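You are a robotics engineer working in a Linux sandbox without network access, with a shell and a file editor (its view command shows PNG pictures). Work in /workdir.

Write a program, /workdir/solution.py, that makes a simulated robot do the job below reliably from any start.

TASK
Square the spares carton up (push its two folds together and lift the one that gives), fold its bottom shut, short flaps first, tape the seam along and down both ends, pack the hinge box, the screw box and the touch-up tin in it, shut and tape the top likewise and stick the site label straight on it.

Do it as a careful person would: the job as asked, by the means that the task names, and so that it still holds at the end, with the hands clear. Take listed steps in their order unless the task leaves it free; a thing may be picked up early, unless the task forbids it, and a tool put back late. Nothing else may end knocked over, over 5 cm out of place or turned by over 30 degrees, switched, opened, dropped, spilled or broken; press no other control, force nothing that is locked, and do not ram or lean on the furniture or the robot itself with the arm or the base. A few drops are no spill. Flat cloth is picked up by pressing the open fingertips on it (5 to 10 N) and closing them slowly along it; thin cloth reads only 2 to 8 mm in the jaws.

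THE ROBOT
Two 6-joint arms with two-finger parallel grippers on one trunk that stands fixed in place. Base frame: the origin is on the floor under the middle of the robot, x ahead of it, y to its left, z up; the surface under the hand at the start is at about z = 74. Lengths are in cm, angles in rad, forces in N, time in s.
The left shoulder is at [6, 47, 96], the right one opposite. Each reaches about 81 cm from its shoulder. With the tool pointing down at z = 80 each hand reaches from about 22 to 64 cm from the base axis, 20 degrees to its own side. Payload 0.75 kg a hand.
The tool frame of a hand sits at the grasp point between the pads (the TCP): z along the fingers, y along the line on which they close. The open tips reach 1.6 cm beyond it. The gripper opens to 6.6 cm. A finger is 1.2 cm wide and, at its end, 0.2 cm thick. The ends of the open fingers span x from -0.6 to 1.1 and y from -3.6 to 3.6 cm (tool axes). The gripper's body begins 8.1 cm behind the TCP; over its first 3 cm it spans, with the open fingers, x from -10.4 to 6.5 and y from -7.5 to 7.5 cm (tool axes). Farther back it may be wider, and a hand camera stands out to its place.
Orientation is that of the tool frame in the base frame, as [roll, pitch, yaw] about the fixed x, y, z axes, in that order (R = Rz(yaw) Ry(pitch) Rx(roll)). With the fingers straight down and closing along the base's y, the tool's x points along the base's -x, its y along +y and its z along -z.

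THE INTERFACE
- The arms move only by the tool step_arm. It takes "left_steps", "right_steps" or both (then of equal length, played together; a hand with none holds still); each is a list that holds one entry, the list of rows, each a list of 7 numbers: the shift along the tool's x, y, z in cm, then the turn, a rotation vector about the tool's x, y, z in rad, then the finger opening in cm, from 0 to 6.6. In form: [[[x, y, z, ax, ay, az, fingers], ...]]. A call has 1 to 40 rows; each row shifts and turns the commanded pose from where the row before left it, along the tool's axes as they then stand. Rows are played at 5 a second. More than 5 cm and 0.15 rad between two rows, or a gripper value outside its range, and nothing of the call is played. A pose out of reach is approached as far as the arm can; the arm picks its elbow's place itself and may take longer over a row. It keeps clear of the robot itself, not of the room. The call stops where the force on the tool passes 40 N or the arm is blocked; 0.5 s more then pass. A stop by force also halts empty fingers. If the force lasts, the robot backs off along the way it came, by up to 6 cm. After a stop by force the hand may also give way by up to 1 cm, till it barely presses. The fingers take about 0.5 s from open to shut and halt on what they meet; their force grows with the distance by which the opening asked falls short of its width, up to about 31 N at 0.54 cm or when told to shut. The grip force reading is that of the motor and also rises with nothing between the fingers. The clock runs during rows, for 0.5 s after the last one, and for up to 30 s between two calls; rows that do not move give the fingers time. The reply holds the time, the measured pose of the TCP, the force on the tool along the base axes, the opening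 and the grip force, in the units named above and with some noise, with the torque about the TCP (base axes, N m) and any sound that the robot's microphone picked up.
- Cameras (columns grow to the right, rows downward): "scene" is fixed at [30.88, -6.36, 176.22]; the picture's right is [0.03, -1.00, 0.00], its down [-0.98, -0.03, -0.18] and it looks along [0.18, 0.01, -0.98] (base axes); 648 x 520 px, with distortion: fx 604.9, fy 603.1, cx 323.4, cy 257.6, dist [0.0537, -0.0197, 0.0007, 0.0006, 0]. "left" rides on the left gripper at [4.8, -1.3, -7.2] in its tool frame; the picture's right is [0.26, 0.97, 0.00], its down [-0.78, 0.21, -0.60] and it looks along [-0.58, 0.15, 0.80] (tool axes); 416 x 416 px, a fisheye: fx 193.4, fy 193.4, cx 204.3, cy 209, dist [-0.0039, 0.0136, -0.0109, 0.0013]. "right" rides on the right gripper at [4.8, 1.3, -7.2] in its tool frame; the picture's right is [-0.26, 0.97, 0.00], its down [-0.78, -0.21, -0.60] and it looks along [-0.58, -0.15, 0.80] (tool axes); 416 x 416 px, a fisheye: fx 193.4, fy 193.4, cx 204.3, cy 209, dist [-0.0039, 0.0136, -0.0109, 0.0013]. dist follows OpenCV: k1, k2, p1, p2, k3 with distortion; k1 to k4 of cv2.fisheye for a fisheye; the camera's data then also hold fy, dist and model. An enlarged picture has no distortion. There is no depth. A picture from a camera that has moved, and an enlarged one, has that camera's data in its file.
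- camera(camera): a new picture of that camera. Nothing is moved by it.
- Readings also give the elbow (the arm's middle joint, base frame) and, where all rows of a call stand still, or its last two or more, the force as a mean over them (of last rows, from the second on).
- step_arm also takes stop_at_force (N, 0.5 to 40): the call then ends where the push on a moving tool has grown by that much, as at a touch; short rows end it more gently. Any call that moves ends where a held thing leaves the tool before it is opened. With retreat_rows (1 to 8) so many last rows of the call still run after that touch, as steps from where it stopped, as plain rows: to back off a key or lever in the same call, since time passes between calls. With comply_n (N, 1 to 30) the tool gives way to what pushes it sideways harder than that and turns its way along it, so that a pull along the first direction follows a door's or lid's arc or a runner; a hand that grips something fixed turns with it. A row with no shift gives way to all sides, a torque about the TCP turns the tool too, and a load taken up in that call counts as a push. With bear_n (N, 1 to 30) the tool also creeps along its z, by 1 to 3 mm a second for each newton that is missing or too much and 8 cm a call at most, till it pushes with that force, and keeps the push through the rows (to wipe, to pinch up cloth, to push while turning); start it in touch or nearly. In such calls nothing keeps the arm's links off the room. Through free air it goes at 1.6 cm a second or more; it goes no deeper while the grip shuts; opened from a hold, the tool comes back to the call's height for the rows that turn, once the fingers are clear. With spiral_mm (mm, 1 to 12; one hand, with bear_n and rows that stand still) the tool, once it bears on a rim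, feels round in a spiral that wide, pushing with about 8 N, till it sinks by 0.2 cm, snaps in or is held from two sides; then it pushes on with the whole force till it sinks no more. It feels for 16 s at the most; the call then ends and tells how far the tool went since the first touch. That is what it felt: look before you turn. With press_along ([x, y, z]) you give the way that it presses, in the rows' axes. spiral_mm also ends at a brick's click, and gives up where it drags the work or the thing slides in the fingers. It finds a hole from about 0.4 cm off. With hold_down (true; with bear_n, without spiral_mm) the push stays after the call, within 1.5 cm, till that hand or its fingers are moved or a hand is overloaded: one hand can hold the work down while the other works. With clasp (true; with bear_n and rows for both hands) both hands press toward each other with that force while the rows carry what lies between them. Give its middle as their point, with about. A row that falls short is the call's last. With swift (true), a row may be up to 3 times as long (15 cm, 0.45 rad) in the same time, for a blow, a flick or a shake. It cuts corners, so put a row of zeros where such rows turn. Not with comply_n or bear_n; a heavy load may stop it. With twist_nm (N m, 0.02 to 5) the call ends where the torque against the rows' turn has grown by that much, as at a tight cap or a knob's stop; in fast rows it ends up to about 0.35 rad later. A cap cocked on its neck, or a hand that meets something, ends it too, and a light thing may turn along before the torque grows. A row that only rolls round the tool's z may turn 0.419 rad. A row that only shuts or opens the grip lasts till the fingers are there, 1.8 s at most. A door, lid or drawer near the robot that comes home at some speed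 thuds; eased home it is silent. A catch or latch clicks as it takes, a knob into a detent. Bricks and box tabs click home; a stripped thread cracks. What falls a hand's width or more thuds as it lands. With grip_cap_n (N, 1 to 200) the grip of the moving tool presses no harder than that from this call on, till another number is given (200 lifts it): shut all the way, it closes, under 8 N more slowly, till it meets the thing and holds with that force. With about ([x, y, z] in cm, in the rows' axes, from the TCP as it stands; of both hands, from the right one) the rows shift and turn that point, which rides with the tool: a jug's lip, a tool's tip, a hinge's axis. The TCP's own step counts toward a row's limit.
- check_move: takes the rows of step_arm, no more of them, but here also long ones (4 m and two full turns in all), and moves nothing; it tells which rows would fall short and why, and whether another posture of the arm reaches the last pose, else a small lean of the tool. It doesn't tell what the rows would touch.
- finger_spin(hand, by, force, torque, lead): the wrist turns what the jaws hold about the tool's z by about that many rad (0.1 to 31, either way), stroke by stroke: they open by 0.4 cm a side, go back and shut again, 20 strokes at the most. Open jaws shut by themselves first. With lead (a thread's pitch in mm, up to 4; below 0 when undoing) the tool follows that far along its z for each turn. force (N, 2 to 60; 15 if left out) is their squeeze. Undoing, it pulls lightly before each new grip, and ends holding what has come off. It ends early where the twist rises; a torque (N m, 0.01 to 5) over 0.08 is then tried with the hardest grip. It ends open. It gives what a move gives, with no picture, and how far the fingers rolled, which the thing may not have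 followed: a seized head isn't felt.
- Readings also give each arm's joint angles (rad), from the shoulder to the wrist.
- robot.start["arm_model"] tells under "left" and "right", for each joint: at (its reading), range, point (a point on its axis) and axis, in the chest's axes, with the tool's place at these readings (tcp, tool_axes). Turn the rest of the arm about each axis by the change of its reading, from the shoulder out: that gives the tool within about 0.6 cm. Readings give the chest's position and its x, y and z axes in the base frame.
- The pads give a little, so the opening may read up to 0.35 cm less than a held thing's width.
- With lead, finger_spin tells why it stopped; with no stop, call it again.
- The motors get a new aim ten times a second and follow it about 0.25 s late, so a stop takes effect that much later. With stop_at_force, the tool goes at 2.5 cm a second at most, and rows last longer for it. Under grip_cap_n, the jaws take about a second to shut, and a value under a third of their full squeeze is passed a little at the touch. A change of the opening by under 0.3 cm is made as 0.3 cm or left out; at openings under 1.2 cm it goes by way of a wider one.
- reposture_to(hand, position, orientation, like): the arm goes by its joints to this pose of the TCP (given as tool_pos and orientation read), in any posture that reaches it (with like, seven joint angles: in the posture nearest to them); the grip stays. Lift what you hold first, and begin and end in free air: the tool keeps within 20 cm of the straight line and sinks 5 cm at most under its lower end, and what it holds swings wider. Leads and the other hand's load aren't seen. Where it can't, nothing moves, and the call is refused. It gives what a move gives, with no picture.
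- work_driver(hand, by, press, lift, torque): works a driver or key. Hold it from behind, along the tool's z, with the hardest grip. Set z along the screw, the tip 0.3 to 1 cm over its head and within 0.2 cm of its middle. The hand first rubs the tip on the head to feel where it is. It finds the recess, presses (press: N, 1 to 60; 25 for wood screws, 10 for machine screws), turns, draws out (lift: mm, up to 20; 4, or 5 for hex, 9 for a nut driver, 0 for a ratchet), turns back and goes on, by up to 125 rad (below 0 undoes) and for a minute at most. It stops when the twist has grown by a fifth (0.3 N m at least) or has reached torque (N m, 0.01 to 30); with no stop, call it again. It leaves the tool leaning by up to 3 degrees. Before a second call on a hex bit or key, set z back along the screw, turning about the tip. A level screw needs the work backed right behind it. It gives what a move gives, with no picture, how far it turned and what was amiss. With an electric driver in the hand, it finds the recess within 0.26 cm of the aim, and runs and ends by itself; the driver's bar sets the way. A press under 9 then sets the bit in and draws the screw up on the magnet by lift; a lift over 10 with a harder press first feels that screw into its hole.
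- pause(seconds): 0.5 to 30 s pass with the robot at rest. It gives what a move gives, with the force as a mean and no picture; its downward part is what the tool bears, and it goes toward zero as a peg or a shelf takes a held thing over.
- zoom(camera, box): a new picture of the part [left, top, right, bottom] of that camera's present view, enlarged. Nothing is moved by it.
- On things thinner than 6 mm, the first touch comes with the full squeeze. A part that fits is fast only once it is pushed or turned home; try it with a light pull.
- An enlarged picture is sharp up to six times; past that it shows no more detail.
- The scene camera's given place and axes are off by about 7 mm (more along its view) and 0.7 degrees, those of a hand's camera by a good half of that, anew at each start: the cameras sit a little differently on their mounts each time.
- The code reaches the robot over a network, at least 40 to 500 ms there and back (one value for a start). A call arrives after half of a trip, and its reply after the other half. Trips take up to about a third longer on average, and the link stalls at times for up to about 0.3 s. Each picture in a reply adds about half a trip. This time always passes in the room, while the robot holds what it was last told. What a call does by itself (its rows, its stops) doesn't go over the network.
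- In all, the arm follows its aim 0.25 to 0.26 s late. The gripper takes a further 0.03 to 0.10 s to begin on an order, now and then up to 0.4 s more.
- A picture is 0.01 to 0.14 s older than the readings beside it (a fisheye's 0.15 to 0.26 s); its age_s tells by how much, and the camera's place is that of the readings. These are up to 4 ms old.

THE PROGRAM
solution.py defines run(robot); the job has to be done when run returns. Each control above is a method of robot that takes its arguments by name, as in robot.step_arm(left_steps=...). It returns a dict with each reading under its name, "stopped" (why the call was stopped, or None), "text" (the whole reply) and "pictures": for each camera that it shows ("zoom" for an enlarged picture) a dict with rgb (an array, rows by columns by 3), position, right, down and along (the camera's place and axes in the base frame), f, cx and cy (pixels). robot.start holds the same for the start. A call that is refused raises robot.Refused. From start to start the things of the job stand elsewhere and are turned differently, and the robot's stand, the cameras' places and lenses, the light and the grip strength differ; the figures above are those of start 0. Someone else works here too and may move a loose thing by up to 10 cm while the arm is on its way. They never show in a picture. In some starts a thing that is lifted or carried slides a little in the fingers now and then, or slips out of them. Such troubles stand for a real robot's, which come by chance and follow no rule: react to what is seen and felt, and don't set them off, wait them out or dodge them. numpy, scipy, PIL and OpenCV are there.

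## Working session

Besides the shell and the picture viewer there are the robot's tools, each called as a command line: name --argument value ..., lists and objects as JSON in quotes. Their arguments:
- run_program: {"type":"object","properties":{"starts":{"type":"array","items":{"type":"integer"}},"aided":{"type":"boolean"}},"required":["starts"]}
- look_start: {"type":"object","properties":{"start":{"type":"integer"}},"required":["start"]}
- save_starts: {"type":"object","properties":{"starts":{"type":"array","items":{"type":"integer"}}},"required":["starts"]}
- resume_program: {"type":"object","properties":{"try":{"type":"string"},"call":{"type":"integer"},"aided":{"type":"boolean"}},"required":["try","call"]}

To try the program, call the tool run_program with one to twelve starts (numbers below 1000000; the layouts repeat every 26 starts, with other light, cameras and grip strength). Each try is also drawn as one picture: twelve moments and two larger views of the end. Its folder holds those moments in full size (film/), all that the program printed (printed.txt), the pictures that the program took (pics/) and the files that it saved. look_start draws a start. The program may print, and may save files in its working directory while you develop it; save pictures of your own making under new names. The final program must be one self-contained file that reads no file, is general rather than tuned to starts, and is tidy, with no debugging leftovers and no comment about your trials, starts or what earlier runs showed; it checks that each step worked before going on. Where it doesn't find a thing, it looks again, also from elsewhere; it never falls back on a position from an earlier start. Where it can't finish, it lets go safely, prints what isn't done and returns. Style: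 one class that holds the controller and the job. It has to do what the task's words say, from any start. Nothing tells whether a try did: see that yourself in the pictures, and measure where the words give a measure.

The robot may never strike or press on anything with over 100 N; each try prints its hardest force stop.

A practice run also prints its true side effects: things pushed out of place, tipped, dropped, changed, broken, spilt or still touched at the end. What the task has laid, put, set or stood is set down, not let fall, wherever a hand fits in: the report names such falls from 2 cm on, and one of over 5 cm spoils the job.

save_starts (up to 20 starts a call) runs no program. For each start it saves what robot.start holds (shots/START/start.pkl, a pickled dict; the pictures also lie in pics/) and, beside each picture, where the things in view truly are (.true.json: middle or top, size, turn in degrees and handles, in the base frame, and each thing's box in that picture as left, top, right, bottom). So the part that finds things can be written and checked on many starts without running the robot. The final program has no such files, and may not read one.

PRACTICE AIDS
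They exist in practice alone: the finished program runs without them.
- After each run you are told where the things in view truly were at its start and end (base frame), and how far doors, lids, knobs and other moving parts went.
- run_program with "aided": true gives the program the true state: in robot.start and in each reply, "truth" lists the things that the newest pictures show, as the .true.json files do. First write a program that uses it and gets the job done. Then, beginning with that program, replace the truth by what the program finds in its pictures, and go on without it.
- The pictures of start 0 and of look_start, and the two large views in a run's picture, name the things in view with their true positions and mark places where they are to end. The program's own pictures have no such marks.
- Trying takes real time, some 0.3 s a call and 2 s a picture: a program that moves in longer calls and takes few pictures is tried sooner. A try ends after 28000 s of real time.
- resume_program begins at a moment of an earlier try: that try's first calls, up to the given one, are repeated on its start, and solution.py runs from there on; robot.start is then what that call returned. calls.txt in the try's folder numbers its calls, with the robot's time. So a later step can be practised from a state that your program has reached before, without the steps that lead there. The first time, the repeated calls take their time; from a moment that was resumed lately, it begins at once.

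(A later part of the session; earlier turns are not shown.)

```bash
cd /workdir; cat src/40_motion.py src/55_finding.py
```

```text
class Packer:
    """Drives the two soft arms in true space, looks at the work and does the job."""

    def __init__(self, robot):
        self.robot, self.now = robot, robot.start
        self.errors = {'left': np.zeros(18), 'right': np.zeros(18), 'scene': np.zeros(6), 'known': np.zeros(6)}
        self.q = {h: self.joints(h) for h in HANDS}
        self.sent = {h: pose(self.reading(h)[:3, 3], DOWN) for h in HANDS}
        self.jaw = {h: 6.6 for h in HANDS}
        self.trail = {h: np.zeros(6) for h in HANDS}
        self.push = {h: np.zeros(3) for h in HANDS}
        self.load = {h: NO_LOAD for h in HANDS}
        self.obstacles, self.planned = dict(STAND), {}
        self.grey, self.spots, self.stations = {}, {}, {}
        self.edges, self.zone, self.grip_on_gun, self.grip_on_label = None, np.zeros((0, 4)), None, None
        self.state, self.possible, self.in_hand, self.latest, self.heard = 'flat', (), None, [], []
        self.rest, self.random = dict.fromkeys(HANDS, REST), np.random.default_rng(0)

    # ------------------------------------------------------------ readings

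    def call(self, name, **arguments):
        try:
            reply = getattr(self.robot, name)(**arguments)
        except self.robot.Refused as refusal:
            raise RuntimeError(f'{name} was refused: {refusal}')
        if 'left_tool_pos' in reply:
            self.now = reply
        self.heard += re.findall(r'\w+', ' '.join(re.findall('heard: (.*)', reply['text'])))
        return reply

    def reading(self, hand):
        return pose(self.now[hand + '_tool_pos'], Rotation.from_euler('xyz', self.now[hand + '_orientation']).as_matrix())

    def motors(self, hand):
        rough = np.delete(self.now[hand + '_joint angles'], 2)
        return ik_near(hand, self.reading(hand), rough)[0] if abs(rough[4]) > 0.1 and rough[2] > 0.3 else rough

    def joints(self, hand):
        return self.motors(hand) + self.errors[hand][:6]

    def place(self, hand, q):
        return footing(hand, self.errors[hand]) @ fk(hand, q)

    def tool(self, hand):
        return self.place(hand, self.joints(hand))

    def aim(self, hand):
        return self.place(hand, self.q[hand])

    def width(self, hand):
        return self.now[hand + '_gripper_width']

    # ------------------------------------------------------------ moving

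    def room(self, hand, q):
        """How far the nearest joint is from its stop."""
        motors = q - self.errors[hand][:6]
        return min((motors - LIMITS[:, 0]).min(), (LIMITS[:, 1] - motors).min())

    def posture(self, hand, T, flipped=False, near=None):
        T = inv(footing(hand, self.errors[hand])) @ T
        q, spare = ik(hand, T, flipped) if near is None else ik_near(hand, T, near)
        if spare < 0.3 or self.room(hand, q) < 0.03:
            raise RuntimeError(f'the {hand} hand cannot reach {T[:3, 3].round()}')
        return q

    def rows(self, keys, pushes, speed):
        """For each hand, rows of joint angles and push that run through its key poses (straight) or key postures."""
        paths = {h: [np.r_[self.q[h], self.push[h]]] for h in keys}
        for i in range(max(map(len, keys.values()))):
            count, excess = 1, 2
            while excess > 1.001:
                parts, excess = {}, 0
                for h in keys:
                    goal, q, push = keys[h][min(i, len(keys[h]) - 1)], paths[h][-1][:6], paths[h][-1][6:]
                    qs = [q]
                    for t in np.arange(1, count + 1) / count:
                        qs.append(q + (goal - q) * t if goal.ndim == 1 else self.posture(h, blend(self.place(h, q), goal, t), near=qs[-1]))
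                    final = fk(h, qs[-1])[:3, :3].T @ pushes[h][min(i, len(pushes[h]) - 1)] if h in pushes else push
                    parts[h] = np.hstack([qs, np.linspace(push, final, count + 1)])[1:]
                    excess = max(excess, norm(final - push) / count / 2.5)
                    for a, b in zip(qs, qs[1:]):
                        step, turn = apart(fk(h, a), fk(h, b))
                        excess = max(excess, step / min(speed / 5, 3.8), turn / min(speed / 60, 0.115), np.abs(b - a).max() / 0.2)
                if count > 300:
                    raise RuntimeError('a path runs through a singular posture')
                count = max(count + 1, math.ceil(count * excess))
            for h in keys:
                paths[h] += list(parts[h])
        return paths

    def order(self, hand, row, change):
        """The pose to ask for so that the soft arm comes to rest at the row's joint angles with the row's push."""
        q, load = row[:6], self.load[hand]
        self.trail[hand] = np.clip(self.trail[hand] + change[:6] / 0.003, -1, 1)
        down = TRAIL_DOWN + np.eye(6)[1] * 0.028 * max(0.0, math.sin(q[1] + CRANK + 0.1))
        friction = self.trail[hand] * np.where(self.trail[hand] > 0, TRAIL_UP, down)
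        bend = give(hand, q, row[6:], load['point']) + give(hand, q, load['weight'] * fk(hand, q)[2, :3], load['middle'])
        return fk(hand, q - self.errors[hand][:6] + bend + friction)

    def move(self, left=None, right=None, speed=18.0, jaws=None, push=None, wait=0, steady=False, **options):
        """Moves through poses or postures; push gives the force that each hand is to exert at each of them.

        A steady move does not help the joints over their friction where they turn back, as that makes the hand hop.
        """
        keys = {h: [k] if isinstance(k, np.ndarray) else list(k) for h, k in zip(HANDS, (left, right)) if k is not None}
        pushes = {h: np.atleast_2d(force) for h, force in (push or {}).items()}
        for h in [*(jaws or {}), *pushes]:
            keys.setdefault(h, [self.q[h]])
        paths = {h: path + path[-1:] * wait for h, path in self.rows(keys, pushes, speed).items()}
        self.jaw.update(jaws or {})
        total = min(map(len, paths.values())) - 1
        for first in range(0, total, 40):
            last = min(total, first + 40)
            orders, steps = {h: [self.sent[h]] for h in paths}, {h + '_steps': [[]] for h in paths}
            for (h, path), i in itertools.product(paths.items(), range(first, last)):
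                A, B = orders[h][-1], self.order(h, path[i + 1], (path[i + 1] - path[i]) * (not steady))
                step, turn = apart(A, B)
                orders[h].append(blend(A, B, 1 / max(1, step / 4.95, turn / 0.149)))
                D = inv(A) @ orders[h][-1]
                steps[h + '_steps'][0].append(np.r_[D[:3, 3], rotvec(D[:3, :3]), self.jaw[h]].tolist())
            reply = self.call('step_arm', **steps, **options)
            if reply['stopped'] or 'out of reach' in reply['text']:
                self.catch_up(reply['text'], orders)
                raise RuntimeError('a move ended early: ' + (reply['stopped'] or 'out of reach'))
            for h, path in paths.items():
                self.sent[h], self.q[h], self.push[h] = orders[h][-1], path[last][:6], path[last][6:]

    def catch_up(self, text, orders):
        """Finds out where the commands stand after a call that ended early."""
        for h in HANDS:
            here = self.reading(h)
            if 'now the measured one' in text:
                self.sent[h] = here
            elif h in orders:
                way = [blend(A, B, t) for A, B in zip(orders[h], orders[h][1:]) for t in np.linspace(0, 1, 11)]
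                self.sent[h] = min(way, key=lambda T: np.dot(apart(T, here), (1, 3)))
            else:
                continue
            self.q[h], self.push[h] = self.joints(h), np.zeros(3)

    def relax(self, *hands):
        self.move(push={h: np.zeros(3) for h in hands})

    def settle(self, *hands):
        """In free air: takes what the hands are off their aim out of the moves that follow."""
        for h in hands:
            self.sent[h] = self.reading(h) @ inv(fk(h, self.q[h] - self.errors[h][:6])) @ self.sent[h]

    def reposture(self, hand, q):
        """Goes by the joints, as a wrist has to in order to flip over."""
        motors = q - self.errors[hand][:6]
        T = fk(hand, motors)
        reply = self.call('reposture_to', hand=hand, position=T[:3, 3].tolist(), like=np.insert(motors, 2, 0).tolist(),
                          orientation=Rotation.from_matrix(T[:3, :3]).as_euler('xyz').tolist())
        if reply['stopped']:
            self.catch_up(reply['text'], {hand: [self.reading(hand)] * 2})
            raise RuntimeError('a move ended early: ' + reply['stopped'])
        self.sent[hand], self.q[hand] = T, q

    # ------------------------------------------------------------ finding a free way

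    def balls(self, hand, q, jaw=None, load=None):
        T, elbow, wrist = links(hand, q)
        own = np.vstack([hand_balls(hand, self.jaw[hand] if jaw is None else jaw), (load or self.load[hand])['balls']])
        forearm = np.column_stack([np.linspace(wrist, elbow, 8), np.full(8, 3.6)])
        return carried(footing(hand, self.errors[hand]), np.vstack([carried(T, own), forearm]))

    def route(self, hand, goal, jaw, margin=2.5):
        """Postures up to the goal that keep clear of everything known, less so only near a tight start or end."""
        start, other = self.q[hand], self.balls(OTHER[hand], self.q[OTHER[hand]])
        low, high = LIMITS.T + self.errors[hand][:6] + [[0.1], [-0.1]]
        (low if goal[4] > 0 else high)[4] = math.copysign(0.25, goal[4])

        def body(q):
            return self.balls(hand, q, jaw)

        def distances(balls):
            return np.array([gap_between(balls, other)] + [gap(balls, o) for o in self.obstacles.values()])

        def dip(q):
            return abs(fk(hand, q)[2, 2])

        load, ends = self.load[hand], [(body(q), distances(body(q)) - 0.25) for q in (start, goal)]
        steepest, weakest = max(load['dip'], dip(start) + 0.04, dip(goal) + 0.04), min(0, strength(hand, start, load['weight']))

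        def free(q):
            balls = body(q)
            need = np.min([slack + 0.2 * norm((balls - end)[:, :3]).max() for end, slack in ends], axis=0)
            return np.all(distances(balls) >= np.minimum(need, margin)) and strength(hand, q, load['weight']) > weakest and dip(q) <= steepest

        def clear(a, b):
            count = math.ceil((norm((body(a) - body(b))[:, :3]).max() + 5 * np.abs(a - b).max()) / 1.5) + 1
            return all(free(a + (b - a) * i / count) for i in sorted(range(1, count + 1), key=lambda i: i * 0.618 % 1))

        def tree(q):
            T = fk(hand, q)
            ways = [[q]]
            for step in (-4 * T[:3, 2], -8 * T[:3, 2], 6 * Z, 12 * Z, 22 * Z, 8 * Z - 5 * T[:3, 2],
                         8 * unit(shoulder(hand) - T[:3, 3]) - 8 * T[:3, 2]):
                out, spare = ik_near(hand, shifted(T, step), q)
                if spare > 1 and np.all(out > low) and np.all(out < high) and clear(q, out):
                    ways.append([q, out])
            return ways

        def shortcut(way):
            if len(way) == 1:
                return []
            i = next(i for i in range(len(way) - 1, 0, -1) if i == 1 or clear(way[0], way[i]))
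            return [way[i]] + shortcut(way[i:])

        if clear(start, goal):
            return [goal]
        trees, random = (tree(start), tree(goal)), self.random
        for a, b in sorted(itertools.product(*trees), key=lambda pair: np.abs(pair[0][-1] - pair[1][-1]) @ SWEEP):
            if clear(a[-1], b[-1]):
                return shortcut(a + b[::-1])
        for i in range(1500):
            aim = np.clip(start + random.random() * (goal - start) + random.normal(0, 0.25 + i / 1500, 6), low, high)
            way = min(trees[i % 2], key=lambda w: np.abs(w[-1] - aim) @ SWEEP)
            new = way[-1] + (aim - way[-1]) * min(1, 25 / (np.abs(way[-1] - aim) @ SWEEP))
            if clear(way[-1], new):
                trees[i % 2].append(way + [new])
                for rest in sorted(trees[1 - i % 2], key=lambda w: np.abs(w[-1] - new) @ SWEEP)[:2]:
                    if clear(new, rest[-1]):
                        return shortcut((way + [new] + rest[::-1])[::-1 if i % 2 else 1])
        raise RuntimeError(f'no free way for the {hand} hand')

    def travel(self, hand, goal, jaw=None, **options):
        """Goes through free air to a pose or posture, round all that is known."""
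        goal = goal if goal.ndim == 1 else self.posture(hand, goal)
        jaw = self.jaw[hand] if jaw is None else jaw
        if goal[4] * self.q[hand][4] < 0:
            roll, bend = (goal + self.q[hand])[[3, 5]] / 2, 0.3 * np.sign(goal[4])
            self.travel(hand, np.array([0.35, -0.6, 2.1, roll[0], -bend, roll[1]]), jaw)
            self.reposture(hand, np.array([0.35, -0.6, 2.1, roll[0], bend, roll[1]]))
        self.move(**{hand: self.route(hand, goal, max(jaw, self.jaw[hand]))}, jaws={hand: jaw}, wait=1, **options)
        self.settle(hand)


    # ------------------------------------------------------------ finding the things

    def note(self, name, spot):
        self.spots[name] = np.array(spot, float)
        self.obstacles['carton' if name in CARTON else name] = bulk(name, spot)
        if name in CARTON:
            self.state = name

    def seek(self, name, spot, views, reach=12, search=False):
        """Looks for a thing at a spot, then within reach (cm) of there; gives how well it fits, and where."""
        def fitted(guess):
            spots, shares = self.fit(views, {name: guess}, (2, 1.2, 0.7, 0.4, 0.3))
            return shares[name], spots[name]
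        result = (0, None) if search else fitted(spot)
        if result[0] > 0.8:
            return result
        return max(result, fitted(self.match(views, name, spot, reach, TURNS.get(name, range(-24, 25, 6)))[1]), key=lambda pair: pair[0])

    def find(self, name, views, reach=12, search=False):
        share, spot = self.seek(name, self.spots[name], views, reach, search)
        found = share > (0.4 if self.errors['scene'].any() else 0.2)
        if found:
            self.note(name, spot)
        return found

    def identify(self):
        """Finds the carton, and with that in which of its possible states it is."""
        views, guesses = self.looks(self.state), [(state, self.spots[state]) for state in self.possible or [self.state]]
        guesses += [(state, np.r_[spot[:3], corner]) for state, spot in guesses if state == 'lying' for corner in (20, 45)]
        share, spot, state = max(((*self.seek(*guess, views), guess[0]) for guess in guesses), key=lambda fit: fit[0])
        if self.possible == tuple(RIM):
            shut = self.shows('lit card', app(placed(spot, RIM['inverted']), [(x, y, 0) for x in range(-9, 10) for y in (-5, 0, 5)])) > 0.85
            state = 'inverted' if shut else 'upright'
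            share, spot = self.seek(state, np.r_[spot[:3], self.spots[state][3:]], views)
        if share > 0.5:
            self.note(state, spot)
        else:
            self.locate(state)
        self.possible = ()
        return state

    def withdraw(self, *hands):
        for hand in hands or HANDS:
            if np.abs(self.q[hand] - self.rest[hand]).max() > 0.1:
                self.travel(hand, self.rest[hand], speed=25)

    def resting(self, hand, camera):
        """A posture to wait in, in which the arm hides little of the bench from a camera at this place."""
        bench = grid(np.arange(26, 60, 2), np.arange(-34, 20, 2), TABLE + 8)
        postures = [REST + [turn, lean, -lean, 0, 0, 0] for lean in (0, -0.3) for turn in (0, -0.4, -0.8, 0.3)]
        return min(postures, key=lambda q: hidden(camera, bench, self.balls(hand, q) + [0, 0, 0, 1.5]).mean() + 0.03 * norm(q - REST))

    def above(self, hand, place):
        """The pose from which a hand's camera looks down on a place, past its fingers."""
        way = (place - shoulder(hand)) * [1, 1, 0]
        wrist = shoulder(hand) + np.clip(norm(way) - 4, 24, 45) * unit(way) + 33 * Z
        return back(pose(wrist, axes(place - wrist, -way)), -HAND)

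    def locate(self, name, guess=None, reach=12):
        """Finds a thing from where the hands are or, failing that, with a hand's camera over it."""
        if guess is not None:
            self.note(name, guess)
        if not self.find(name, self.looks(name), reach):
            hand = 'left' if self.spots[name][1] > -5 and not self.push['left'].any() or self.load['right']['weight'] else 'right'
            self.withdraw(hand)
            scene = self.look('scene')
            self.travel(hand, self.above(hand, placed(self.spots[name])[:3, 3]))
            if not self.find(name, [scene, self.look(hand)], 2 * reach):
                raise RuntimeError(f'the {name} {"carton " * (name in CARTON)}is not to be seen')
        return self.spots[name]

    def shows(self, colour, points):
        """The share of this colour at those of the points that the latest views can see; 0.5 if they see none."""
        maps, weights = self.overhead(self.latest, np.array([points]), [colour])
        return np.average(maps[colour], weights=weights.sum(axis=0)) if weights.max() > 1 else 0.5

    def confirm(self, colour, points, complaint):
        if self.shows(colour, points) < 0.35:
            raise RuntimeError(complaint)

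    def approach(self, name, script, camera=None):
        """Plays a script's first, free steps, following the thing if it has been moved meanwhile; gives the script as it then stands.

        If a hand's camera is named, the hand closes in by one more step, and the script is aimed by that camera alone.
        """
        for _ in range(4):
            before, steps = self.spots[name], script()
            hands = [hand for step in steps[:2] for hand in HANDS if step.get('free') and hand in step]
            self.play(steps, 0, len(hands) + bool(camera))
            if self.find(name, [self.look(camera)] if camera else self.looks(name)) and change(self.spots[name], before) < 1.5:
                self.note(name, self.spots[name] if camera else before)
                return script()
            self.withdraw(*hands)
            if change(self.locate(name, before), before) < 1:
                self.play(script(), 0, len(hands))
                return script()
        raise RuntimeError('the work does not keep still')

    def sights(self, hand, target):
        """Postures, as unlike as can be, from which a hand's camera sees the target."""
        found, random = [], np.random.default_rng(0)
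        heading, other = math.degrees(math.atan2(*(target - shoulder(hand))[1::-1])), self.balls(OTHER[hand], self.q[OTHER[hand]])
        for _ in range(600):
            wrist = shoulder(hand) + Rz(heading + random.uniform(-35, 35)) @ [random.uniform(28, 56), 0, random.uniform(4, 30)]
            R = axes(target - wrist, -Rz(heading)[:, 0]) @ Rz(random.uniform(-100, 100)) @ Ry(random.uniform(-5, 30)) @ Rx(random.uniform(-25, 25))
            q, spare = ik(hand, pose(wrist + HAND * R[:, 2], R))
            if spare > 2 and self.room(hand, q) > 0.3 and q[4] > 0.4:
                balls = self.balls(hand, q)
                if min(gap(balls, obstacle) for obstacle in self.obstacles.values()) > 3 and gap_between(balls, other) > 5:
                    found.append(q)
        chosen = [self.q[hand]]
        for _ in range(9):
            chosen.append(max(found, key=lambda q: norm((q - np.array(chosen)) * [2, 2, 2, 1, 1.5, 0.7]).min()))
        for i in range(1, 9):
            chosen[i:] = sorted(chosen[i:], key=lambda q: np.abs(q - chosen[i - 1]).max())
        return chosen[1:]

    def survey(self):
        """Looks at the bench from many sides, to find all things and how far the joints and cameras are off."""
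        self.obstacles['unknown'] = block(pose([60, 0, 78]), [200, 200, 12]) + block(pose([80, -15, 90]), [40, 80, 26])
        self.spots = {name: np.array(middle, float) for name, (middle, _) in SEARCH.items()}
        camera = np.array(self.robot.start['pictures']['scene']['position'])
        self.obstacles['camera'] = block(pose(camera), [8, 8, 8])
        self.rest = {hand: self.resting(hand, camera) for hand in HANDS}
        self.withdraw()
        views = [self.look('scene')]
        if not self.find('flat', views, SEARCH['flat'][1], True):
            self.locate('flat')
        first = self.spots['flat']
        for hand in HANDS:
            for q in self.sights(hand, app(placed(first), [0, -8.5, 1])):
                self.travel(hand, q, speed=25)
                views.append(self.look(hand))
            for x, y in ((42, 22), (50, 32)) if hand == 'left' else ((48, -52),):
                self.travel(hand, pose([x, y, 100], DOWN @ Ry(10)), speed=25)
                views.append(self.look(hand))
            self.withdraw(hand)
        if norm((self.locate('flat') - first) * [1, 1, 0.3]) > 1.2:
            raise RuntimeError('the carton was moved during the survey')
        spots, shares = self.fit(views, {'flat': first}, (5, 4, 3, 2, 1.2, 0.7, 0.4), calibrate=True)
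        if shares['flat'] < 0.3:
            raise RuntimeError('the views do not agree')
        self.note('flat', spots['flat'])
        for name in ('label', 'gun', *GOODS):
            if not self.find(name, views, SEARCH[name][1], True):
                self.locate(name, reach=SEARCH[name][1])
        things = {name: self.spots[name] for name in ('flat', 'label', 'gun', *GOODS)}
        for name, spot in self.fit(views, things, (0.7, 0.4, 0.3), calibrate=True)[0].items():
            self.note(name, spot)
        self.note('leaflet', self.match(views, 'leaflet', self.spots['leaflet'], SEARCH['leaflet'][1], TURNS['leaflet'])[1])
        front = self.table_edge(views, grid(np.arange(39, 19, -0.25), np.arange(-60, 30, 0.5), TABLE), 0.09)[0]
        left = self.table_edge(views, grid(np.arange(front + 2, 72, 0.5), np.arange(24, 50, 0.25), TABLE).swapaxes(0, 1), 0.2)[1]
        self.edges = (front, left)
        del self.obstacles['unknown']
```

```bash
cd /workdir; cat src/20_shapes.py; cat c.sh; ./c.sh 126_69637 440,535 210
```

```text
# ---------------------------------------------------------------- the things

GOODS = {'hinge box': (11.5, 5.2, 3.6), 'screw box': (7.2, 4.8, 3.8), 'tin': (5.1, 5.1, 4.0)}
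RIM = {'inverted': 92.8, 'upright': 84.4}  # height of the upper long flaps' creases
LABEL_HEIGHT = 81.5
HANDLE = np.array([-3.45, -1.75, 2.3])  # where the gun is held


def part(colour, middle, size, rounded=False):
    return colour, pose(middle), np.array(size) / 2, rounded


def moved(T, parts):
    return [(colour, T @ frame, half, rounded) for colour, frame, half, rounded in parts]


def wall(rim, i, corner=90):
    """A wall's frame at the rim: x along it, y inward, z up. In the rim's frame, x along the seam, the walls stand at +x, -x, +y, -y."""
    across = cos(corner) * X + sin(corner) * Y
    middle, along = [(12 * X, across), (-12 * X, -across), (8.5 * across, -X), (-8.5 * across, X)][i]
    inward = np.array([-along[1], along[0], 0])
    return rim @ pose(middle - 0.2 * inward, np.column_stack([along, inward, Z]))


def flap(rim, i, angle, corner=90):
    """The frame of a wall's upper flap, z from the crease to the tip; it is shut at 90."""
    return wall(rim, i, corner) @ pose(-0.4 * Z * (i < 2), Rx(-angle))


def tube(corner, upper=(0, 0, 0, 0), lower=0):
    parts = []
    for i in range(4):
        length, crease = (17, 4.7) if i < 2 else (24, 5.1)
        middle = wall(pose(-5.1 * Z), i, corner)
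        parts += moved(middle, [part('card', (0, 0, 0), (length, 0.4, 2 * crease))])
        for end, angle in ((1, upper[i]), (-1, lower)):
            splayed = i > 1 and angle == 0 and min(upper) > 89
            parts += moved(middle @ pose(end * crease * Z, Rx(-end * angle)),
                           [part('any' if splayed else 'card', (0, 0, 4.3 * end), (length - 0.6, 0.4, 8.6))])
    return parts


def hull(rim, top, bottom, corner=90):
    """Points all over the carton's walls between two heights from the rim."""
    sheet = grid(np.linspace(-1, 1, 13), np.linspace(bottom, top, 13), 0).reshape(-1, 3)[:, [0, 2, 1]]
    return np.vstack([app(wall(rim, i, corner), sheet * [8.7 if i < 2 else 12.2, 1, 1]) for i in range(4)])


def footprint(spot):
    """The part of the standing carton that has to be over the table."""
    return app(placed(spot), [(x, y, 0) for x in (-7.5, 7.5) for y in (-4.5, 4.5)])


def lying(spot):
    """The bottom's rim as the carton lies on a long wall; the spot is that wall's, yaw along the tube, then the corner angle."""
    return placed(spot) @ pose([-5.1, -8.5 * cos(spot[3]), 0.4 + 8.5 * sin(spot[3])], np.column_stack([Y, -Z, -X]))


def slipped(slip):
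    """The gun's frame after it has slid along and across its handle and swung between the pads."""
    return pose(HANDLE + [slip[0], 0, slip[1]], Ry(slip[2])) @ pose(-HANDLE)


def printed(colour, size, band):
    """A box with a coloured band (middle, size) on its white lid."""
    return [part('any', (0, 0, size[2] / 2), size), part('white', (0, 0, size[2]), (*size[:2], 0.02)),
            part(colour, (*band[0], size[2]), (*band[1], 0.04))]


SHAPES = {
    'flat': [part('face', (0, -17, 1.35), (10.1, 24, 0.02)), part('face', (0, -16.85, 1.35), (27.3, 23.7, 0.02))]
    + moved(pose([0, -5, 1.35], Rx(-2)), [part('face', (0, 8.5, 0), (9.4, 17, 0.02)), part('face', (0, 8.3, 0), (26.55, 16.6, 0.02))]),
    'hinge box': printed('blue', GOODS['hinge box'], ((0, 1.89), (11.45, 1.42))),
    'screw box': printed('red', GOODS['screw box'], ((2.59, 0), (2.03, 4.8))),
    'tin': [part('green', (0, 0, 4), (3.53, 3.53, 0.02), True)],
    'gun': [part('red', (3.65, 0.9, 5.5), (7.56, 7.56, 0.02), True), part('orange', (3.65, 0.9, 5.3), (11, 11, 0.02), True),
            part('red', (-8.7, -1.75, 2.8), (12.9, 2.05, 3.2))],
    'leaflet': [part('paper', (1, 0, 0.3), (2, 42, 0.02)), part('any', (7, 0, 0.3), (10, 50, 0.02))],
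    'label': [part('pale', (0, 0, 7.5), (11.5, 7.7, 0.02)), part('dark', (2.6, 0, 3.7), (11.8, 12, 7.4))],
    'hanging label': moved(pose((RIM['upright'] - TABLE + 7.8) * Z, Ry(35)), [part('plain', (5.7, 0, 0), (11.4, 7.6, 0.02))]),
    'stuck label': [part('plain', (5.7, 0, RIM['upright'] - TABLE), (11.4, 7.6, 0.02))],
}
BULK = {'gun': [((-8.5, -1.75, 0), (13.6, 2.4, 9.6)), ((11, -3.5, 0), (9, 6, 11.6)),
                *(((3.65, 0.9, 0), (*size, 11.6)) for size in ((11, 5), (8.6, 8.6), (5, 11)))],
        'leaflet': [((13, 0, -9.5), (34, 42, 20))],
        'label': [((2.6, 0, 0), (11.8, 12, 15)), ((0, 0, 0), (11.5, 7.7, 15))], 'tin': [((0, 0, 2), (4.8, 4.8, 4))]}


def shape(name, spot):
    """A thing's parts: colour, frame, half sizes and whether it is a disc."""
    if name == 'lying':
        return moved(lying(spot), tube(spot[3]))
    if name == 'slip':
        return moved(slipped(spot), SHAPES['gun'])
    if name in RIM:
        return moved(placed(spot, RIM[name]), tube(spot[3], spot[4:], 90 * (name == 'upright')))
    return moved(placed(spot), SHAPES[name])


def bulk(name, spot):
    """The room that a thing takes up, as an obstacle."""
    frame = placed(spot)
    if name in BULK:
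        lean = pose(R=Ry(-60 * (name == 'leaflet')))
        return [box for middle, size in BULK[name] for box in block(frame @ lean @ pose(middle), size)]
    signs = np.array(list(itertools.product((-1, 1), repeat=3)))
    corners = np.vstack([app(inv(frame) @ p[1], signs * p[2]) for p in shape(name, spot)])
    low, high = corners.min(axis=0) * [1, 1, 0], corners.max(axis=0)
    return block(frame @ pose((low + high) / 2), high - low)


CARTON = ('flat', 'lying', 'inverted', 'upright')
SEARCH = {'flat': ((44, -13, 0), 22), 'label': ((57, 14, 0), 22), 'leaflet': ((68, -20, 0), 18), 'gun': ((49, -55, 0), 20),
          **dict.fromkeys(GOODS, ((44, 18, 0), 30))}  # the part of the bench in which each thing is first looked for
TURNS = {'flat': range(-48, 49, 4), 'label': range(-60, 61, 6), 'leaflet': range(-20, 21, 2), 'gun': range(-54, 61, 6),
         'hinge box': range(0, 360, 10), 'screw box': range(0, 360, 12), 'tin': [0]}

#!/bin/bash
# c.sh RUN_START FROM,TO [width]: compact log
sed -n $2p /workdir/runs/${1/_/_start}/log.txt | sed -e 's/  */ /g' -e 's/\[ /[/g' -e 's/\.\([] ]\)/\1/g' -e 's/ \]/]/g' -e 's/:[0-9]* / /' | cut -c1-${3:-170}; echo
 find upright share [0.83] [40.3 -11.5 142.2 91.6 82 84.1 1 33.1] true [40.3 -11.8 142 87.9 82.6 88.4 0.1 33.2]
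[419] fold_longs L p[46.6 -2.9 91.3] e[0.2 -0 -0.3] F[-8 8 -1] w0.0
[420] fold_longs R p[33.1 -22.8 83.9] e[0.1 0.1 -0] F[-5 -1 3] w0.0
[421] fold_longs L p[42.9 -8 87.2] e[0.9 0.2 1] F[0 2 9] w0.0 R p[35.1 -20.5 84.1] e[0.2 0 0.2] F[-3 -2 2] w0.0
[422] fold_longs L p[42.8 -8 86.3] e[0.8 0.2 0.1] F[8 -10 21] w0.0
[423] fold_longs R p[35.1 -20.2 92] e[0 0 0] F[-5 -2 -0] w0.0
[424] fold_longs L p[42.8 -8 86.3] e[0.8 0.2 0.1] F[8 -10 19] w0.0 R p[39 -15.2 86.3] e[-0 0 0.2] F[-9 -9 22] w0.0
[425] fold_longs L p[45.5 -4.4 91.9] e[0.4 0.2 0.4] F[10 -8 -1] w0.0
[426] fold_longs L p[37.7 -5.3 91.6] e[-0.1 0.1 0.1] F[-0 -1 2] w4.58
[427] fold_longs L p[35.8 -7.8 86.2] e[0.1 0.3 -0] F[-6 10 17] w4.58
[428] fold_longs L p[35.8 -7.9 86.2] e[0 0.2 -0] F[-2 2 25] w4.58 R p[36.9 -20.3 92] e[0 0.2 0.2] F[5 3 -1] w0.0
[429] inspect R p[41.9 -18.3 109.1] e[-0.1 -0.1 -0] F[-4 -5 -2] w6.61
 find upright share [0.88] [40.2 -11.6 141.8 92.2 90 90 90 90] true [40.3 -11.8 142 87.9 90 90 90.3 90.3]
 confirm lit card 9999
 confirm lit card 9999
 seam right [1.96 -0.12 0]
 seam scene [1.57 0 0.25]
== 13t call 432 t 1097
[433] tape L p[35.8 -7.9 86.2] e[0.1 0.2 -0] F[-2 6 26] w4.58
[434] take_gun R p[38.2 -45.3 86.4] e[-0.1 0.3 0.1] F[7 0 -2] w5.51
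[435] take_gun R p[38.3 -45.6 82.2] e[0 -0 -0.1] F[0 0 2] w5.51
 find gun share [0.88] [41.6 -43.7 10.5] true [41.1 -43.8 10]
[437] take_gun R p[38.6 -45.9 82.3] e[0 0.2 0] F[-4 -0 1] w5.51
[438] take_gun R p[38.4 -46.1 76.3] e[-0.1 -0 0] F[2 -1 2] w5.51
[439] take_gun R p[38.4 -46.1 76.2] e[-0.2 -0 -0.1] F[1 0 10] w2.2
[440] take_gun R p[38.5 -46 87] e[-0 0 0.2] F[5 -2 -8] w2.7 roller [-32.9 16.2 -0.6] aim [-33 16.1 -0.6] s1
TROUBLE the gun has slipped [('tape', 2057), ('tape_script', 2462), ('tape_script', 2025), ('check_grip', 2457), ('check_grip', 2009)]
 T btf=90 ftf=90 ltf=90 rtf=90 bw=92 rw=88 | spares [34.8, -18.7, 79.2] y142.0 t90
[444] let_go R p[38.5 -46 87] e[-0 0 0.2] F[4 -2 -9] w2.67
[445] let_go R p[38.5 -46 87] e[-0 0 0.2] F[4 -2 -9] w2.67
[446] let_go R p[39 -48.9 90.9] e[-0.1 -0 0.1] F[2 0 -8] w2.67 roller [-35 18.1 3.4] aim [-35.1 18 3.3] s0
[449] lay_gun_down R p[38.6 -45.9 86.8] e[0 0.1 -0] F[1 -1 -3] w2.67 roller [-32.8 16 -0.9] aim [-33 16.2 -0.6] s1
[450] lay_gun_down R p[38.7 -46.1 76.9] e[0.2 -0.1 0.3] F[3 -0 -2] w2.2 roller [-34.4 17.2 -6.2] aim [-34.2 17.2 -7] s-2
[451] lay_gun_down R p[38.5 -46.2 76.4] e[0 -0.1 0.1] F[2 -0 2] w2.2
[452] lay_gun_down R p[38.5 -46.2 76.3] e[0 -0.1 0] F[0 -0 2] w3.8
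[453] lay_gun_down R p[38.5 -46.2 86.5] e[-0 -0.2 0.2] F[0 -0 -4] w3.8
[454] let_go R p[30.5 -42 111.2] e[-0.5 -0.1 -0.1] F[1 -0 -3] w3.8
[455] inspect R p[41.8 -18.1 109.1] e[-0.1 0.2 0] F[-6 -5 -4] w6.58
 find upright share [0.88] [40.2 -11.6 141.7 92.4 90 90 90 90] true [40.3 -11.8 142 87.9 90 90 90.3 90.3]
 confirm lit card 9999
 confirm lit card 9999
 seam right [1.96 -0.12 0.25]
 seam scene [1.58 -0.06 0]
[459] tape L p[35.8 -7.9 86.2] e[0.1 0.2 -0] F[-1 4 25] w4.58
[460] take_gun R p[38.5 -46 86.1] e[-0 0.1 -0.2] F[6 0 -1] w5.48
[461] take_gun R p[38.4 -46 82.1] e[-0.1 0 -0.2] F[1 -0 3] w5.48
 find gun share [0.87] [42 -43.9 9.4] true [41.5 -43.9 9]
[463] take_gun R p[39 -46.1 82.4] e[0.1 0.1 0.1] F[-5 0 0] w5.48
[464] take_gun R p[38.8 -46.1 76.3] e[-0.1 0.1 -0] F[-1 1 3] w5.48
[465] take_gun R p[38.8 -46.2 76.3] e[-0.1 0 -0] F[1 0 12] w2.26
[466] take_gun R p[38.9 -46.1 87.1] e[-0 0.1 0.2] F[5 -2 -9] w2.2 roller [-33.3 15.6 1.1] aim [-33.4 15.7 0.9] s-7
 slip [0.63 0.5 0.51 0.53 0.51 0.07] roller [0.07 0 -0.05] swing 1.8
 gun in hand (age 0) centre [0.3 0 -0.9] handle [0.2 0.2 -0.6] pivot 1.5
 style {'near' (0, 12), 'heel': 0, 'far': (165, 0)}
 NOTE 469 stopped in row 10 (right hand) the held thing left the tool; the commanded pose is now the measured one
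[469] tape R p[55.1 -67 96.8] e[0 0 0] F[-1 1 -0] w0.0 roller [-63.6 37.6 14.6] aim [-63.6 37.6 14.6] s-16
TROUBLE a move ended early stopped in row 10 (right hand): the held thing left the tool; the commanded pose is now the measured one [('tape', 2057), ('travel', 1307), ('travel', 1309)]
 T btf=90 ftf=90 ltf=90 rtf=90 bw=92 rw=88 | spares [34.8, -18.7, 79.2] y142.0 t90
[471] let_go R p[55.1 -67 97.4] e[-0 0 0.6] F[6 -6 -2] w0.0
[472] let_go R p[55.1 -67 97.3] e[-0.1 0 0.5] F[4 -4 -1] w2.99
[473] let_go R p[52.9 -68.8 101.1] e[-0.1 0.1 0.4] F[0 0 -4] w2.99
[474] let_go R p[30.8 -41.9 111.3] e[-0.1 0.1 -0] F[4 0 2] w2.99
 find gun FAILED share [0 0.36] [42 -43.9 9.4] true [49 -44.4 -136]
[478] inspect R p[42 -18.2 109] e[0.1 0.1 -0.1] F[-6 -5 -4] w6.61
 find upright share [0.87] [40.2 -11.6 141.8 92.5 90 90 90 90] true [40.3 -11.8 142 87.9 89.7 89.7 89.9 89.7]
 confirm lit card 9999
 confirm lit card 9999
 seam right [2.22 -0.12 0]
 seam scene [1.68 0 0]
[482] tape L p[35.8 -8 86.2] e[0 -0 -0.1] F[2 -0 24] w4.58
[483] take_gun R p[38.7 -46.1 86.4] e[-0.2 0.1 0.1] F[6 -0 -1] w5.51
[484] take_gun R p[38.9 -46.3 82.2] e[0 -0.1 -0.1] F[2 0 2] w5.51
 find gun FAILED share [0 0.24] [42 -43.9 9.4] true [49 -44.4 -136]
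[486] take_gun R p[30.8 -42.2 111.4] e[-0.1 -0.3 0.1] F[0 -0 -3] w5.51
 find gun FAILED share [0 0.36] [42 -43.9 9.4] true [49 -44.4 -136]
[491] locate R p[39.5 -44.1 109] e[0 0 -0] F[-5 -1 -4] w5.51
 find gun FAILED share [0 0.36] [42 -43.9 9.4] true [49 -44.4 -136]
TROUBLE the gun is not to be seen [('tape', 2056), ('take_gun', 1990), ('approach', 1637), ('locate', 1612)]
 T btf=90 ftf=90 ltf=90 rtf=90 bw=92 lw=88 rw=88 | spares [34.8, -18.7, 79.2] y142.0 t90
[494] let_go R p[39.5 -44.2 109] e[0 -0 -0.1] F[-4 -0 -4] w5.51
[495] let_go R p[39.5 -44.2 108.9] e[-0 -0 -0.1] F[0 -0 1] w6.5
[496] let_go R p[39.2 -44.2 115.1] e[-0 -0.1 0] F[-4 -1 -4] w6.5
[497] let_go R p[30.8 -41.8 111.1] e[-0.2 0.2 -0.3] F[4 2 3] w6.5
[498] inspect R p[42.3 -18.1 109.3] e[0.3 0.1 0.2] F[-7 -5 -5] w6.5
 find upright share [0.86] [40.2 -11.6 141.5 92.6 90 90 90 90] true [40.3 -11.8 142 87.9 90 90 90.3 90.3]
 confirm lit card 9999
 confirm lit card 9999
 seam right [2.04 -0.06 0.25]
 seam scene [1.58 0 0.25]
[502] tape L p[35.8 -8 86.2] e[-0 -0 -0.1] F[-0 0 24] w4.58
[503] take_gun R p[38.7 -46.1 86.3] e[-0.2 0.1 0] F[5 1 -1] w5.51
[504] take_gun R p[38.9 -46.1 82.2] e[-0 0.1 -0.1] F[2 -0 3] w5.51
 find gun FAILED share [0 0.28] [42 -43.9 9.4] true [49 -44.4 -136]
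[506] take_gun R p[30.8 -42.2 111.2] e[-0.2 -0.2 -0.1] F[1 0 -3] w5.51
 find gun FAILED share [0 0.36] [42 -43.9 9.4] true [49 -44.4 -136]
[511] locate R p[39.6 -44.4 109.1] e[0.1 -0.3 0.1] F[-4 -0 -4] w5.51
```

```bash
cd /workdir; ls runs/126_start69637 | head -30; ls runs/126_start69637/pics | tail -40 | tr '\n' ' '; cat dm.py; cat pm.py; sed -n 465,472p runs/126_start69637/calls.txt | cut -c1-300
```

```text
1.pkl
10.pkl
11.pkl
12.pkl
13.pkl
13t.pkl
2.pkl
3.pkl
4.pkl
5.pkl
6.pkl
6t.pkl
7.pkl
8.pkl
9.pkl
calls.txt
dump
film
film.png
fric.txt
log.txt
pics
printed.txt
solution.py
533_left.json 533_left.png 534_right.json 534_right.png 535_scene.json 535_scene.png 539_right.json 539_right.png 541_left.json 541_left.png 542_right.json 542_right.png 543_scene.json 543_scene.png 544_scene.json 544_scene.png 546_right.json 546_right.png 547_scene.json 547_scene.png 553_left.json 553_left.png 554_right.json 554_right.png 555_scene.json 555_scene.png 559_right.json 559_right.png 561_left.json 561_left.png 562_right.json 562_right.png 563_scene.json 563_scene.png 564_scene.json 564_scene.png 566_right.json 566_right.png 567_scene.json 567_scene.png """dm.py COLS SCALE [crop=l,t,r,b] RUN_START:CALL ... : montage of dumped pictures -> /tmp/a.png"""
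import sys,glob,pickle,cv2,numpy as np
cols,scale=int(sys.argv[1]),float(sys.argv[2]); ims=[]; crop=None
for a in sys.argv[3:]:
    if a.startswith('crop='): crop=list(map(int,a[5:].split(','))) if a[5:] else None; continue
    r,cs=a.split(':'); run,st=r.split('_')
    for c in cs.split(','):
        f=sorted(glob.glob(f'/workdir/runs/{run}_start{st}/dump/*.pkl')); f=[x for x in f if int(x.split('/')[-1][:4])>=int(c)][0]
        d=pickle.load(open(f,'rb')); im=d['pic']['rgb']
        if crop and d['src']=='scene': im=im[crop[1]:crop[3],crop[0]:crop[2]]
        im=cv2.resize(im,None,fx=scale,fy=scale,interpolation=cv2.INTER_CUBIC if scale>1 else cv2.INTER_AREA)
        cv2.putText(im,f"{st}:{d['calls']}",(3,12),0,.4,(255,255,0)); ims.append(im)
H=max(i.shape[0] for i in ims); W=max(i.shape[1] for i in ims)
ims=[np.pad(i,((0,H-i.shape[0]+2),(0,W-i.shape[1]+2),(0,0))) for i in ims]
while len(ims)%cols: ims.append(ims[0]*0)
cv2.imwrite('/tmp/a.png',np.vstack([np.hstack(ims[i:i+cols]) for i in range(0,len(ims),cols)])[...,::-1])
"""pm.py COLS SCALE RUN_START:n,n : montage of pics/ -> /tmp/a.png"""
import sys,glob,cv2,numpy as np
cols,scale=int(sys.argv[1]),float(sys.argv[2]); ims=[]; crop=None
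for a in sys.argv[3:]:
    if a.startswith('crop='): crop=list(map(int,a[5:].split(','))) if a[5:] else None; continue
    r,cs=a.split(':'); run,st=r.split('_')
    for c in cs.split(','):
        f=sorted(glob.glob(f'/workdir/runs/{run}_start{st}/pics/*.png')); f=[x for x in f if int(x.split('/')[-1].split('_')[0])>=int(c)][0]
        im=cv2.imread(f)
        if crop and 'scene' in f: im=im[crop[1]:crop[3],crop[0]:crop[2]]
        im=cv2.resize(im,None,fx=scale,fy=scale,interpolation=cv2.INTER_CUBIC if scale>1 else cv2.INTER_AREA)
        cv2.putText(im,f"{st}:{f.split('/')[-1]}",(3,12),0,.4,(0,255,255)); ims.append(im)
H=max(i.shape[0] for i in ims); W=max(i.shape[1] for i in ims)
ims=[np.pad(i,((0,H-i.shape[0]+2),(0,W-i.shape[1]+2),(0,0))) for i in ims]
while len(ims)%cols: ims.append(ims[0]*0)
cv2.imwrite('/tmp/a.png',np.vstack([np.hstack(ims[i:i+cols]) for i in range(0,len(ims),cols)]))
465 1170.6 s step_arm
466 1175.4 s step_arm
467 1175.8 s camera
468 1176.5 s camera
469 1181.4 s step_arm
470 1181.8 s camera
471 1183.1 s step_arm
472 1184.6 s step_arm
```

```bash
cd /workdir; grep -n "def gun_grip" -A 200 src/25_scripts.py | sed -n 1,215p
```

```text
363:def gun_grip(turn=0):
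364-    """The hand on the gun's handle, close to the roll, in the gun's frame."""
365-    return pose(HANDLE, Rz(turn) @ Rx(180))
366-
367-
368-def tipped(spot, roll, up=0):
369-    """The gun rolled on to its edge and drawn within reach. Lifted flat, it would swing nose down between the pads."""
370-    way = (shoulder('right') - placed(spot)[:3, 3]) * [1, 1, 0]
371-    step = abs(sin(roll)) * (6.1 * Z + max(0, norm(way) - 44) * unit(way)) + up * Z
372-    return shifted(placed(spot) @ pose((HANDLE - Rx(roll) @ HANDLE) * Y, Rx(roll)), step)
373-
374-
375-def fetching(spot, turn, roll):
376-    """The right hand takes the gun, rolls it on to its edge and lifts it."""
377-    grip = gun_grip(turn)
378-    return [dict(right=tipped(spot, 0, 10) @ grip, jaws={'right': 5.5}, free=True), dict(right=tipped(spot, 0, 6) @ grip, speed=8, settle=['right']),
379-            dict(right=tipped(spot, 0) @ grip, speed=8, stop_at_force=18),
380-            dict(jaws={'right': 0}, wait=3, grip_cap_n=200),
381-            dict(right=[tipped(spot, share * roll) @ grip for share in (0.25, 0.5, 0.75, 1)] + [tipped(spot, roll, 8) @ grip], speed=8, load=gun_load(grip))]
382-
383-
384-def returning(spot, grip, roll):
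385-    """Lays the gun down where it was."""
386-    up = max(0, HANDLE[2] - grip[2, 3])
387-    return [dict(right=tipped(spot, roll, 8) @ grip, free=True),
388-            dict(right=[tipped(spot, share * roll, up + 0.3) @ grip for share in (1, 0.75, 0.5, 0.25, 0)], speed=8),
389-            dict(right=tipped(spot, 0, up) @ grip, load=NO_LOAD),
390-            dict(jaws={'right': 3.8}, wait=3),
391-            dict(right=tipped(spot, 0, 10) @ grip)]
392-
393-
394-def gun_load(grip):
395-    held = inv(grip)
396-    return {'balls': carried(held, GUN_BALLS), 'point': app(held, ROLLER), 'weight': 3.5, 'middle': app(held, [2, 0, 2.9]), 'dip': 0.4}
397-
398-
399-def taking(name, spot, hold, draw, tilt):
400-    """The left hand takes one of the goods with this hold and lifts it, after drawing it aside. Tilted, it reaches farther."""
401-    T = placed(spot, TABLE + abs(tilt) / 30) @ hold @ pose(tilt / 64 * Y, Rx(tilt))
402-    box = np.array(list(itertools.product(np.linspace(-0.5, 0.5, 5), (-0.5, 0.5), (0.5, 1)))) * GOODS[name]
403-    return [dict(left=shifted(T, 9 * Z), jaws={'left': 6.6}, free=True), dict(left=shifted(T, 4.5 * Z), speed=8, settle=['left']),
404-            dict(left=T, speed=8, stop_at_force=18),
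405-            dict(jaws={'left': 0}, wait=6, grip_cap_n=15),
406-            dict(left=[shifted(T, draw + 0.6 * Z), shifted(T, draw + 8 * Z)], speed=10, passes=app(placed(spot), box) + draw + 2 * Z)]
407-
408-
409-def goods_hold(name, along, turn, pitch):
410-    return pose(R=Rz(turn)) @ pose([along, 0, GOODS[name][2] - 1.2], axes(X * sin(pitch) - Z * cos(pitch), -X))
411-
412-
413-def goods_load(name, hold):
414-    length, width, height = GOODS[name]
415-    balls = np.array([(x, 0, height / 2, 0.58 * width) for x in np.linspace(width - length, length - width, 3) / 2])
416-    return dict(NO_LOAD, balls=carried(inv(hold), balls), weight=1.5)
417-
418-
419-def setting_down(way, width):
420-    """The left hand lowers what it holds through these poses, lets go and goes back the same way."""
421-    return [dict(left=way[0], free=True), dict(left=way[1:-1], speed=10), dict(left=way[-1], speed=4),
422-            dict(left=way[-1], jaws={'left': width + 1.1}, wait=3, load=NO_LOAD),
423-            dict(left=[back(way[-1], 3), *way[-3::-1]], speed=10)]
424-
425-
426-def parking(name, spot, hold):
427-    return setting_down([placed(spot, TABLE + up) @ hold for up in (8, 5, 2, 0.15)], GOODS[name][1])
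428-
429-
430-def packing(name, spot, height=2.4):
431-    """Lowers one of the goods, held at this height over its bottom, between the upright flaps."""
432-    def hand(share, up):
433-        along, roll = np.multiply(PLACES[name], share)
434-        place = [along, np.interp(up, (2, 6, 12, 20), (-2.2, -2.5, -2.7, -1.6)), up + height * cos(roll) + GOODS[name][1] / 2 * abs(sin(roll))]
435-        return placed(spot, TABLE + 1) @ pose(place, Ry(-roll) @ Rz(-90) @ axes(X * sin(PITCH) - Z * cos(PITCH), -X))
436-    return setting_down([hand(0, 20), hand(0.3, 12), hand(0.9, 6), hand(1, 2), hand(1, 0)], GOODS[name][1])
437-
438-
439-def drawing(state, start, end):
440-    """The right hand presses on the lid of the taped carton and draws it along; bottom up, that works only along the seam."""
441-    def hand(spot, up):
442-        return placed(spot, RIM[state]) @ tip_at([0, -1.5, up], axes(-Z * cos(12) - Y * sin(12), Y), (0.6, 0, 1.6))
443-    return [dict(right=hand(start, 4), jaws={'right': 6.6}, free=True),
444-            dict(right=[hand(start, 0)] * 2, push={'right': [0 * Z, (-18 if state == 'upright' else -8) * Z]}, speed=6),
445-            dict(right=hand(end, 0), speed=5, passes=hull(placed(end), RIM[state] - TABLE, 0), rests=footprint(end) - 2 * X),
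446-            dict(right=[hand(end, up) for up in (0, 5)], push=unloaded('right'))]
447-
448-
449-def label_grip(turn=-15):
450-    """The left hand on the end of the label, turned by so much, in a frame at that end with x away from the label."""
451-    return pose(R=Rz(180) @ Ry(20 / cos(turn))) @ tip_at(1.6 * X, Rz(turn) @ axes(X, Y))
452-
453-
454-def peeling(spot, grip):
455-    """The left hand takes the label by the end that overhangs its feeder and draws it off."""
456-    def hand(away, up, short=0):
457-        return back(placed(spot, LABEL_HEIGHT) @ pose([-6.05 - away, 0, 0.55 + up], Rz(180)) @ grip, short)
458-    return [dict(left=hand(0, 0, 7), jaws={'left': 2.6}, free=True), dict(left=hand(0, 0, 2), speed=5, settle=['left']), dict(left=hand(0, 0), speed=4),
459-            dict(jaws={'left': 0}, wait=3, grip_cap_n=200),
460-            dict(left=[hand(2, 0.3), hand(5, 0.8), hand(9, 2), hand(12, 5)], speed=6),
461-            dict(left=hand(12, 14), speed=8, load=LABEL_LOAD)]
462-
463-
464-def clasping(hand, pivot, roll, slope, away=0.0, twist=0):
465-    """The hand against a long wall of the shut carton, which is rolled about the line between the hands."""
466-    inward = SIDE[hand] * Y
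467-    R = Ry(twist) @ axes(inward * cos(slope) - Z * sin(slope), Z)
468-    return pivot @ pose(R=Ry(roll)) @ tip_at(-inward * (8.9 + away + 0.6 * abs(sin(slope))), R)
469-
470-
471-def sliding(start, end, roll=0, slope=32):
472-    """Turns the shut, inverted carton and slides it across, lightly clasped between both hands; roll and slope are the right one's."""
473-    def hands(hand, spot, away=0, up=0):
474-        pivot = placed(spot, RIM['inverted'] - 6 + up) @ pose(X)
475-        return clasping(hand, pivot, *((np.clip(180 - spot[2], 0, 25), 42) if hand == 'left' else (roll, slope)), away)
476-    way = np.linspace(start[:3], end[:3], 3)
477-    return [dict(left=hands('left', start, 3), jaws={'left': 5.5}, free=True), dict(right=hands('right', start, 3), jaws={'right': 5.5}, free=True),
478-            dict(both(hands, start), speed=5),
479-            dict(push={hand: 6 * SIDE[hand] * Rz(start[2])[:, 1] for hand in HANDS}),
480-            dict(both(lambda hand, spot: hands(hand, spot, up=0.6), *way), speed=5, passes=hull(placed(end), 18.8, 0), rests=footprint(end)),
481-            dict(both(hands, end), push=unloaded(*HANDS)),
482-            dict(both(lambda hand, away: hands(hand, end, away), 3))]
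483-
484-
485-def flipping(start, end):
486-    """Clasps the inverted carton by its long walls, at its centre of mass, and turns it over in the air.
487-
488-    The hands are crossed, so that all four fingertips bear and the carton cannot swing between two of them.
489-    """
490-    def hands(hand, frame, roll=0, away=0):
491-        twist = -45 * SIDE[hand]
492-        return clasping(hand, frame, roll, 8 * cos(roll + twist), away, twist)
493-    pivot, high, rolls = placed(start, RIM['inverted'] - 6.5), placed(end, 94), range(0, 181, 15)
494-    swept = [hull(high @ pose(R=Ry(roll)) @ pose(6.5 * Z), 0, -18.8) for roll in rolls[::2]]
495-    return [dict(left=hands('left', pivot, 0, 2.5), jaws={'left': 5.5}, free=True), dict(right=hands('right', pivot, 0, 2.5), jaws={'right': 5.5}, free=True),
496-            dict(both(hands, pivot), speed=5),
497-            dict(push={hand: 11 * SIDE[hand] * pivot[:3, 1] for hand in HANDS}),
498-            dict(both(hands, shifted(pivot, 3.3 * Z)), speed=8),
499-            dict(both(lambda hand, roll: hands(hand, high, roll), *rolls), speed=10, passes=np.vstack(swept)),
500-            dict(both(lambda hand, height: hands(hand, placed(end, height), 180), 84, 80.7), speed=6,
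501-                 rests=footprint(end), passes=hull(placed(end), 19, 0)),
502-            dict(push=unloaded(*HANDS)),
503-            dict(both(lambda hand, away: hands(hand, placed(end, 82), 180, away), 3), speed=6)]
504-
505-
506-def on_label(rim, along, across, up=0.0):
507-    """The right hand with its fingertips on the label."""
508-    return rim @ tip_at([along, LABEL_START[1] + across, up], axes(-Z * cos(33) - Y * sin(33), Y), (0.6, 0, 1.6))
509-
510-
511-def dabbing(rim, places):
512-    """Presses on the label at each of these places and stays on the last; rubbing would drag the carton along."""
513-    marks = [(*place, *mark) for place in places for mark in ((1.2, 0), (0, 0), (0, 12), (0, 12), (0, 0), (1.2, 0))][:-2]
514-    return dict(right=[on_label(rim, *mark[:3]) for mark in marks], push={'right': [-mark[3] * Z for mark in marks]}, speed=7)
515-
516-
517-def labelling(rim, grip):
518-    """Lays the label on the lid, far end first, and lets go while the right hand holds it down."""
519-    def lay(along, up):
520-        return rim @ pose(LABEL_START + [along, 0, up]) @ grip
521-    return [dict(left=lay(0, 11), free=True), dict(left=lay(0, 7.8), speed=6),
522-            dict(left=[lay(0, 5.5), lay(1, 3.5), lay(1.6, 1.2)], speed=4),
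523-            dict(right=on_label(rim, -3.8, 0, 5), jaws={'right': 1.7}, free=True), dabbing(rim, [(-3.8, 0), (0, 0)]),
524-            dict(left=lay(1.6, 1.8), jaws={'left': 1.4}, wait=2, load=NO_LOAD),
525-            dict(left=lay(5, 1.8), speed=2), dict(left=[lay(7, 3), lay(9, 8)], speed=6),
526-            dict(right=[on_label(rim, 0, 0, up) for up in (0, 3)], push=unloaded('right'), speed=7)]
527-
528-
529-def smoothing(rim):
530-    """Presses the rest of the label down."""
531-    places = [(3.8, 0), (3.8, 2.5), (0, 2.5), (-3.8, 2.5), (-3.8, -2.5), (0, -2.5), (3.8, -2.5)]
532-    return [dict(right=on_label(rim, 0, 0, 3), jaws={'right': 1.7}, free=True), dabbing(rim, places),
533-            dict(right=[on_label(rim, *places[-1], up) for up in (0, 8)], push=unloaded('right'), speed=8)]
```

```bash
cd /workdir; python3 pm.py 3 0.9 126_69637:467,468,470,475,477,492; ls runs/126_start69637/pics | grep png | awk -F_ '$1>460 && $1<495' | tr '\n' ' '; tail -5 runs/126_start69637/printed.txt | cut -c1-300
```

```text
464_left.png 465_right.png 466_scene.png 470_right.png 475_right.png 476_scene.png 477_scene.png 481_right.png 482_scene.png 490_left.png 491_right.png 492_scene.png 
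```

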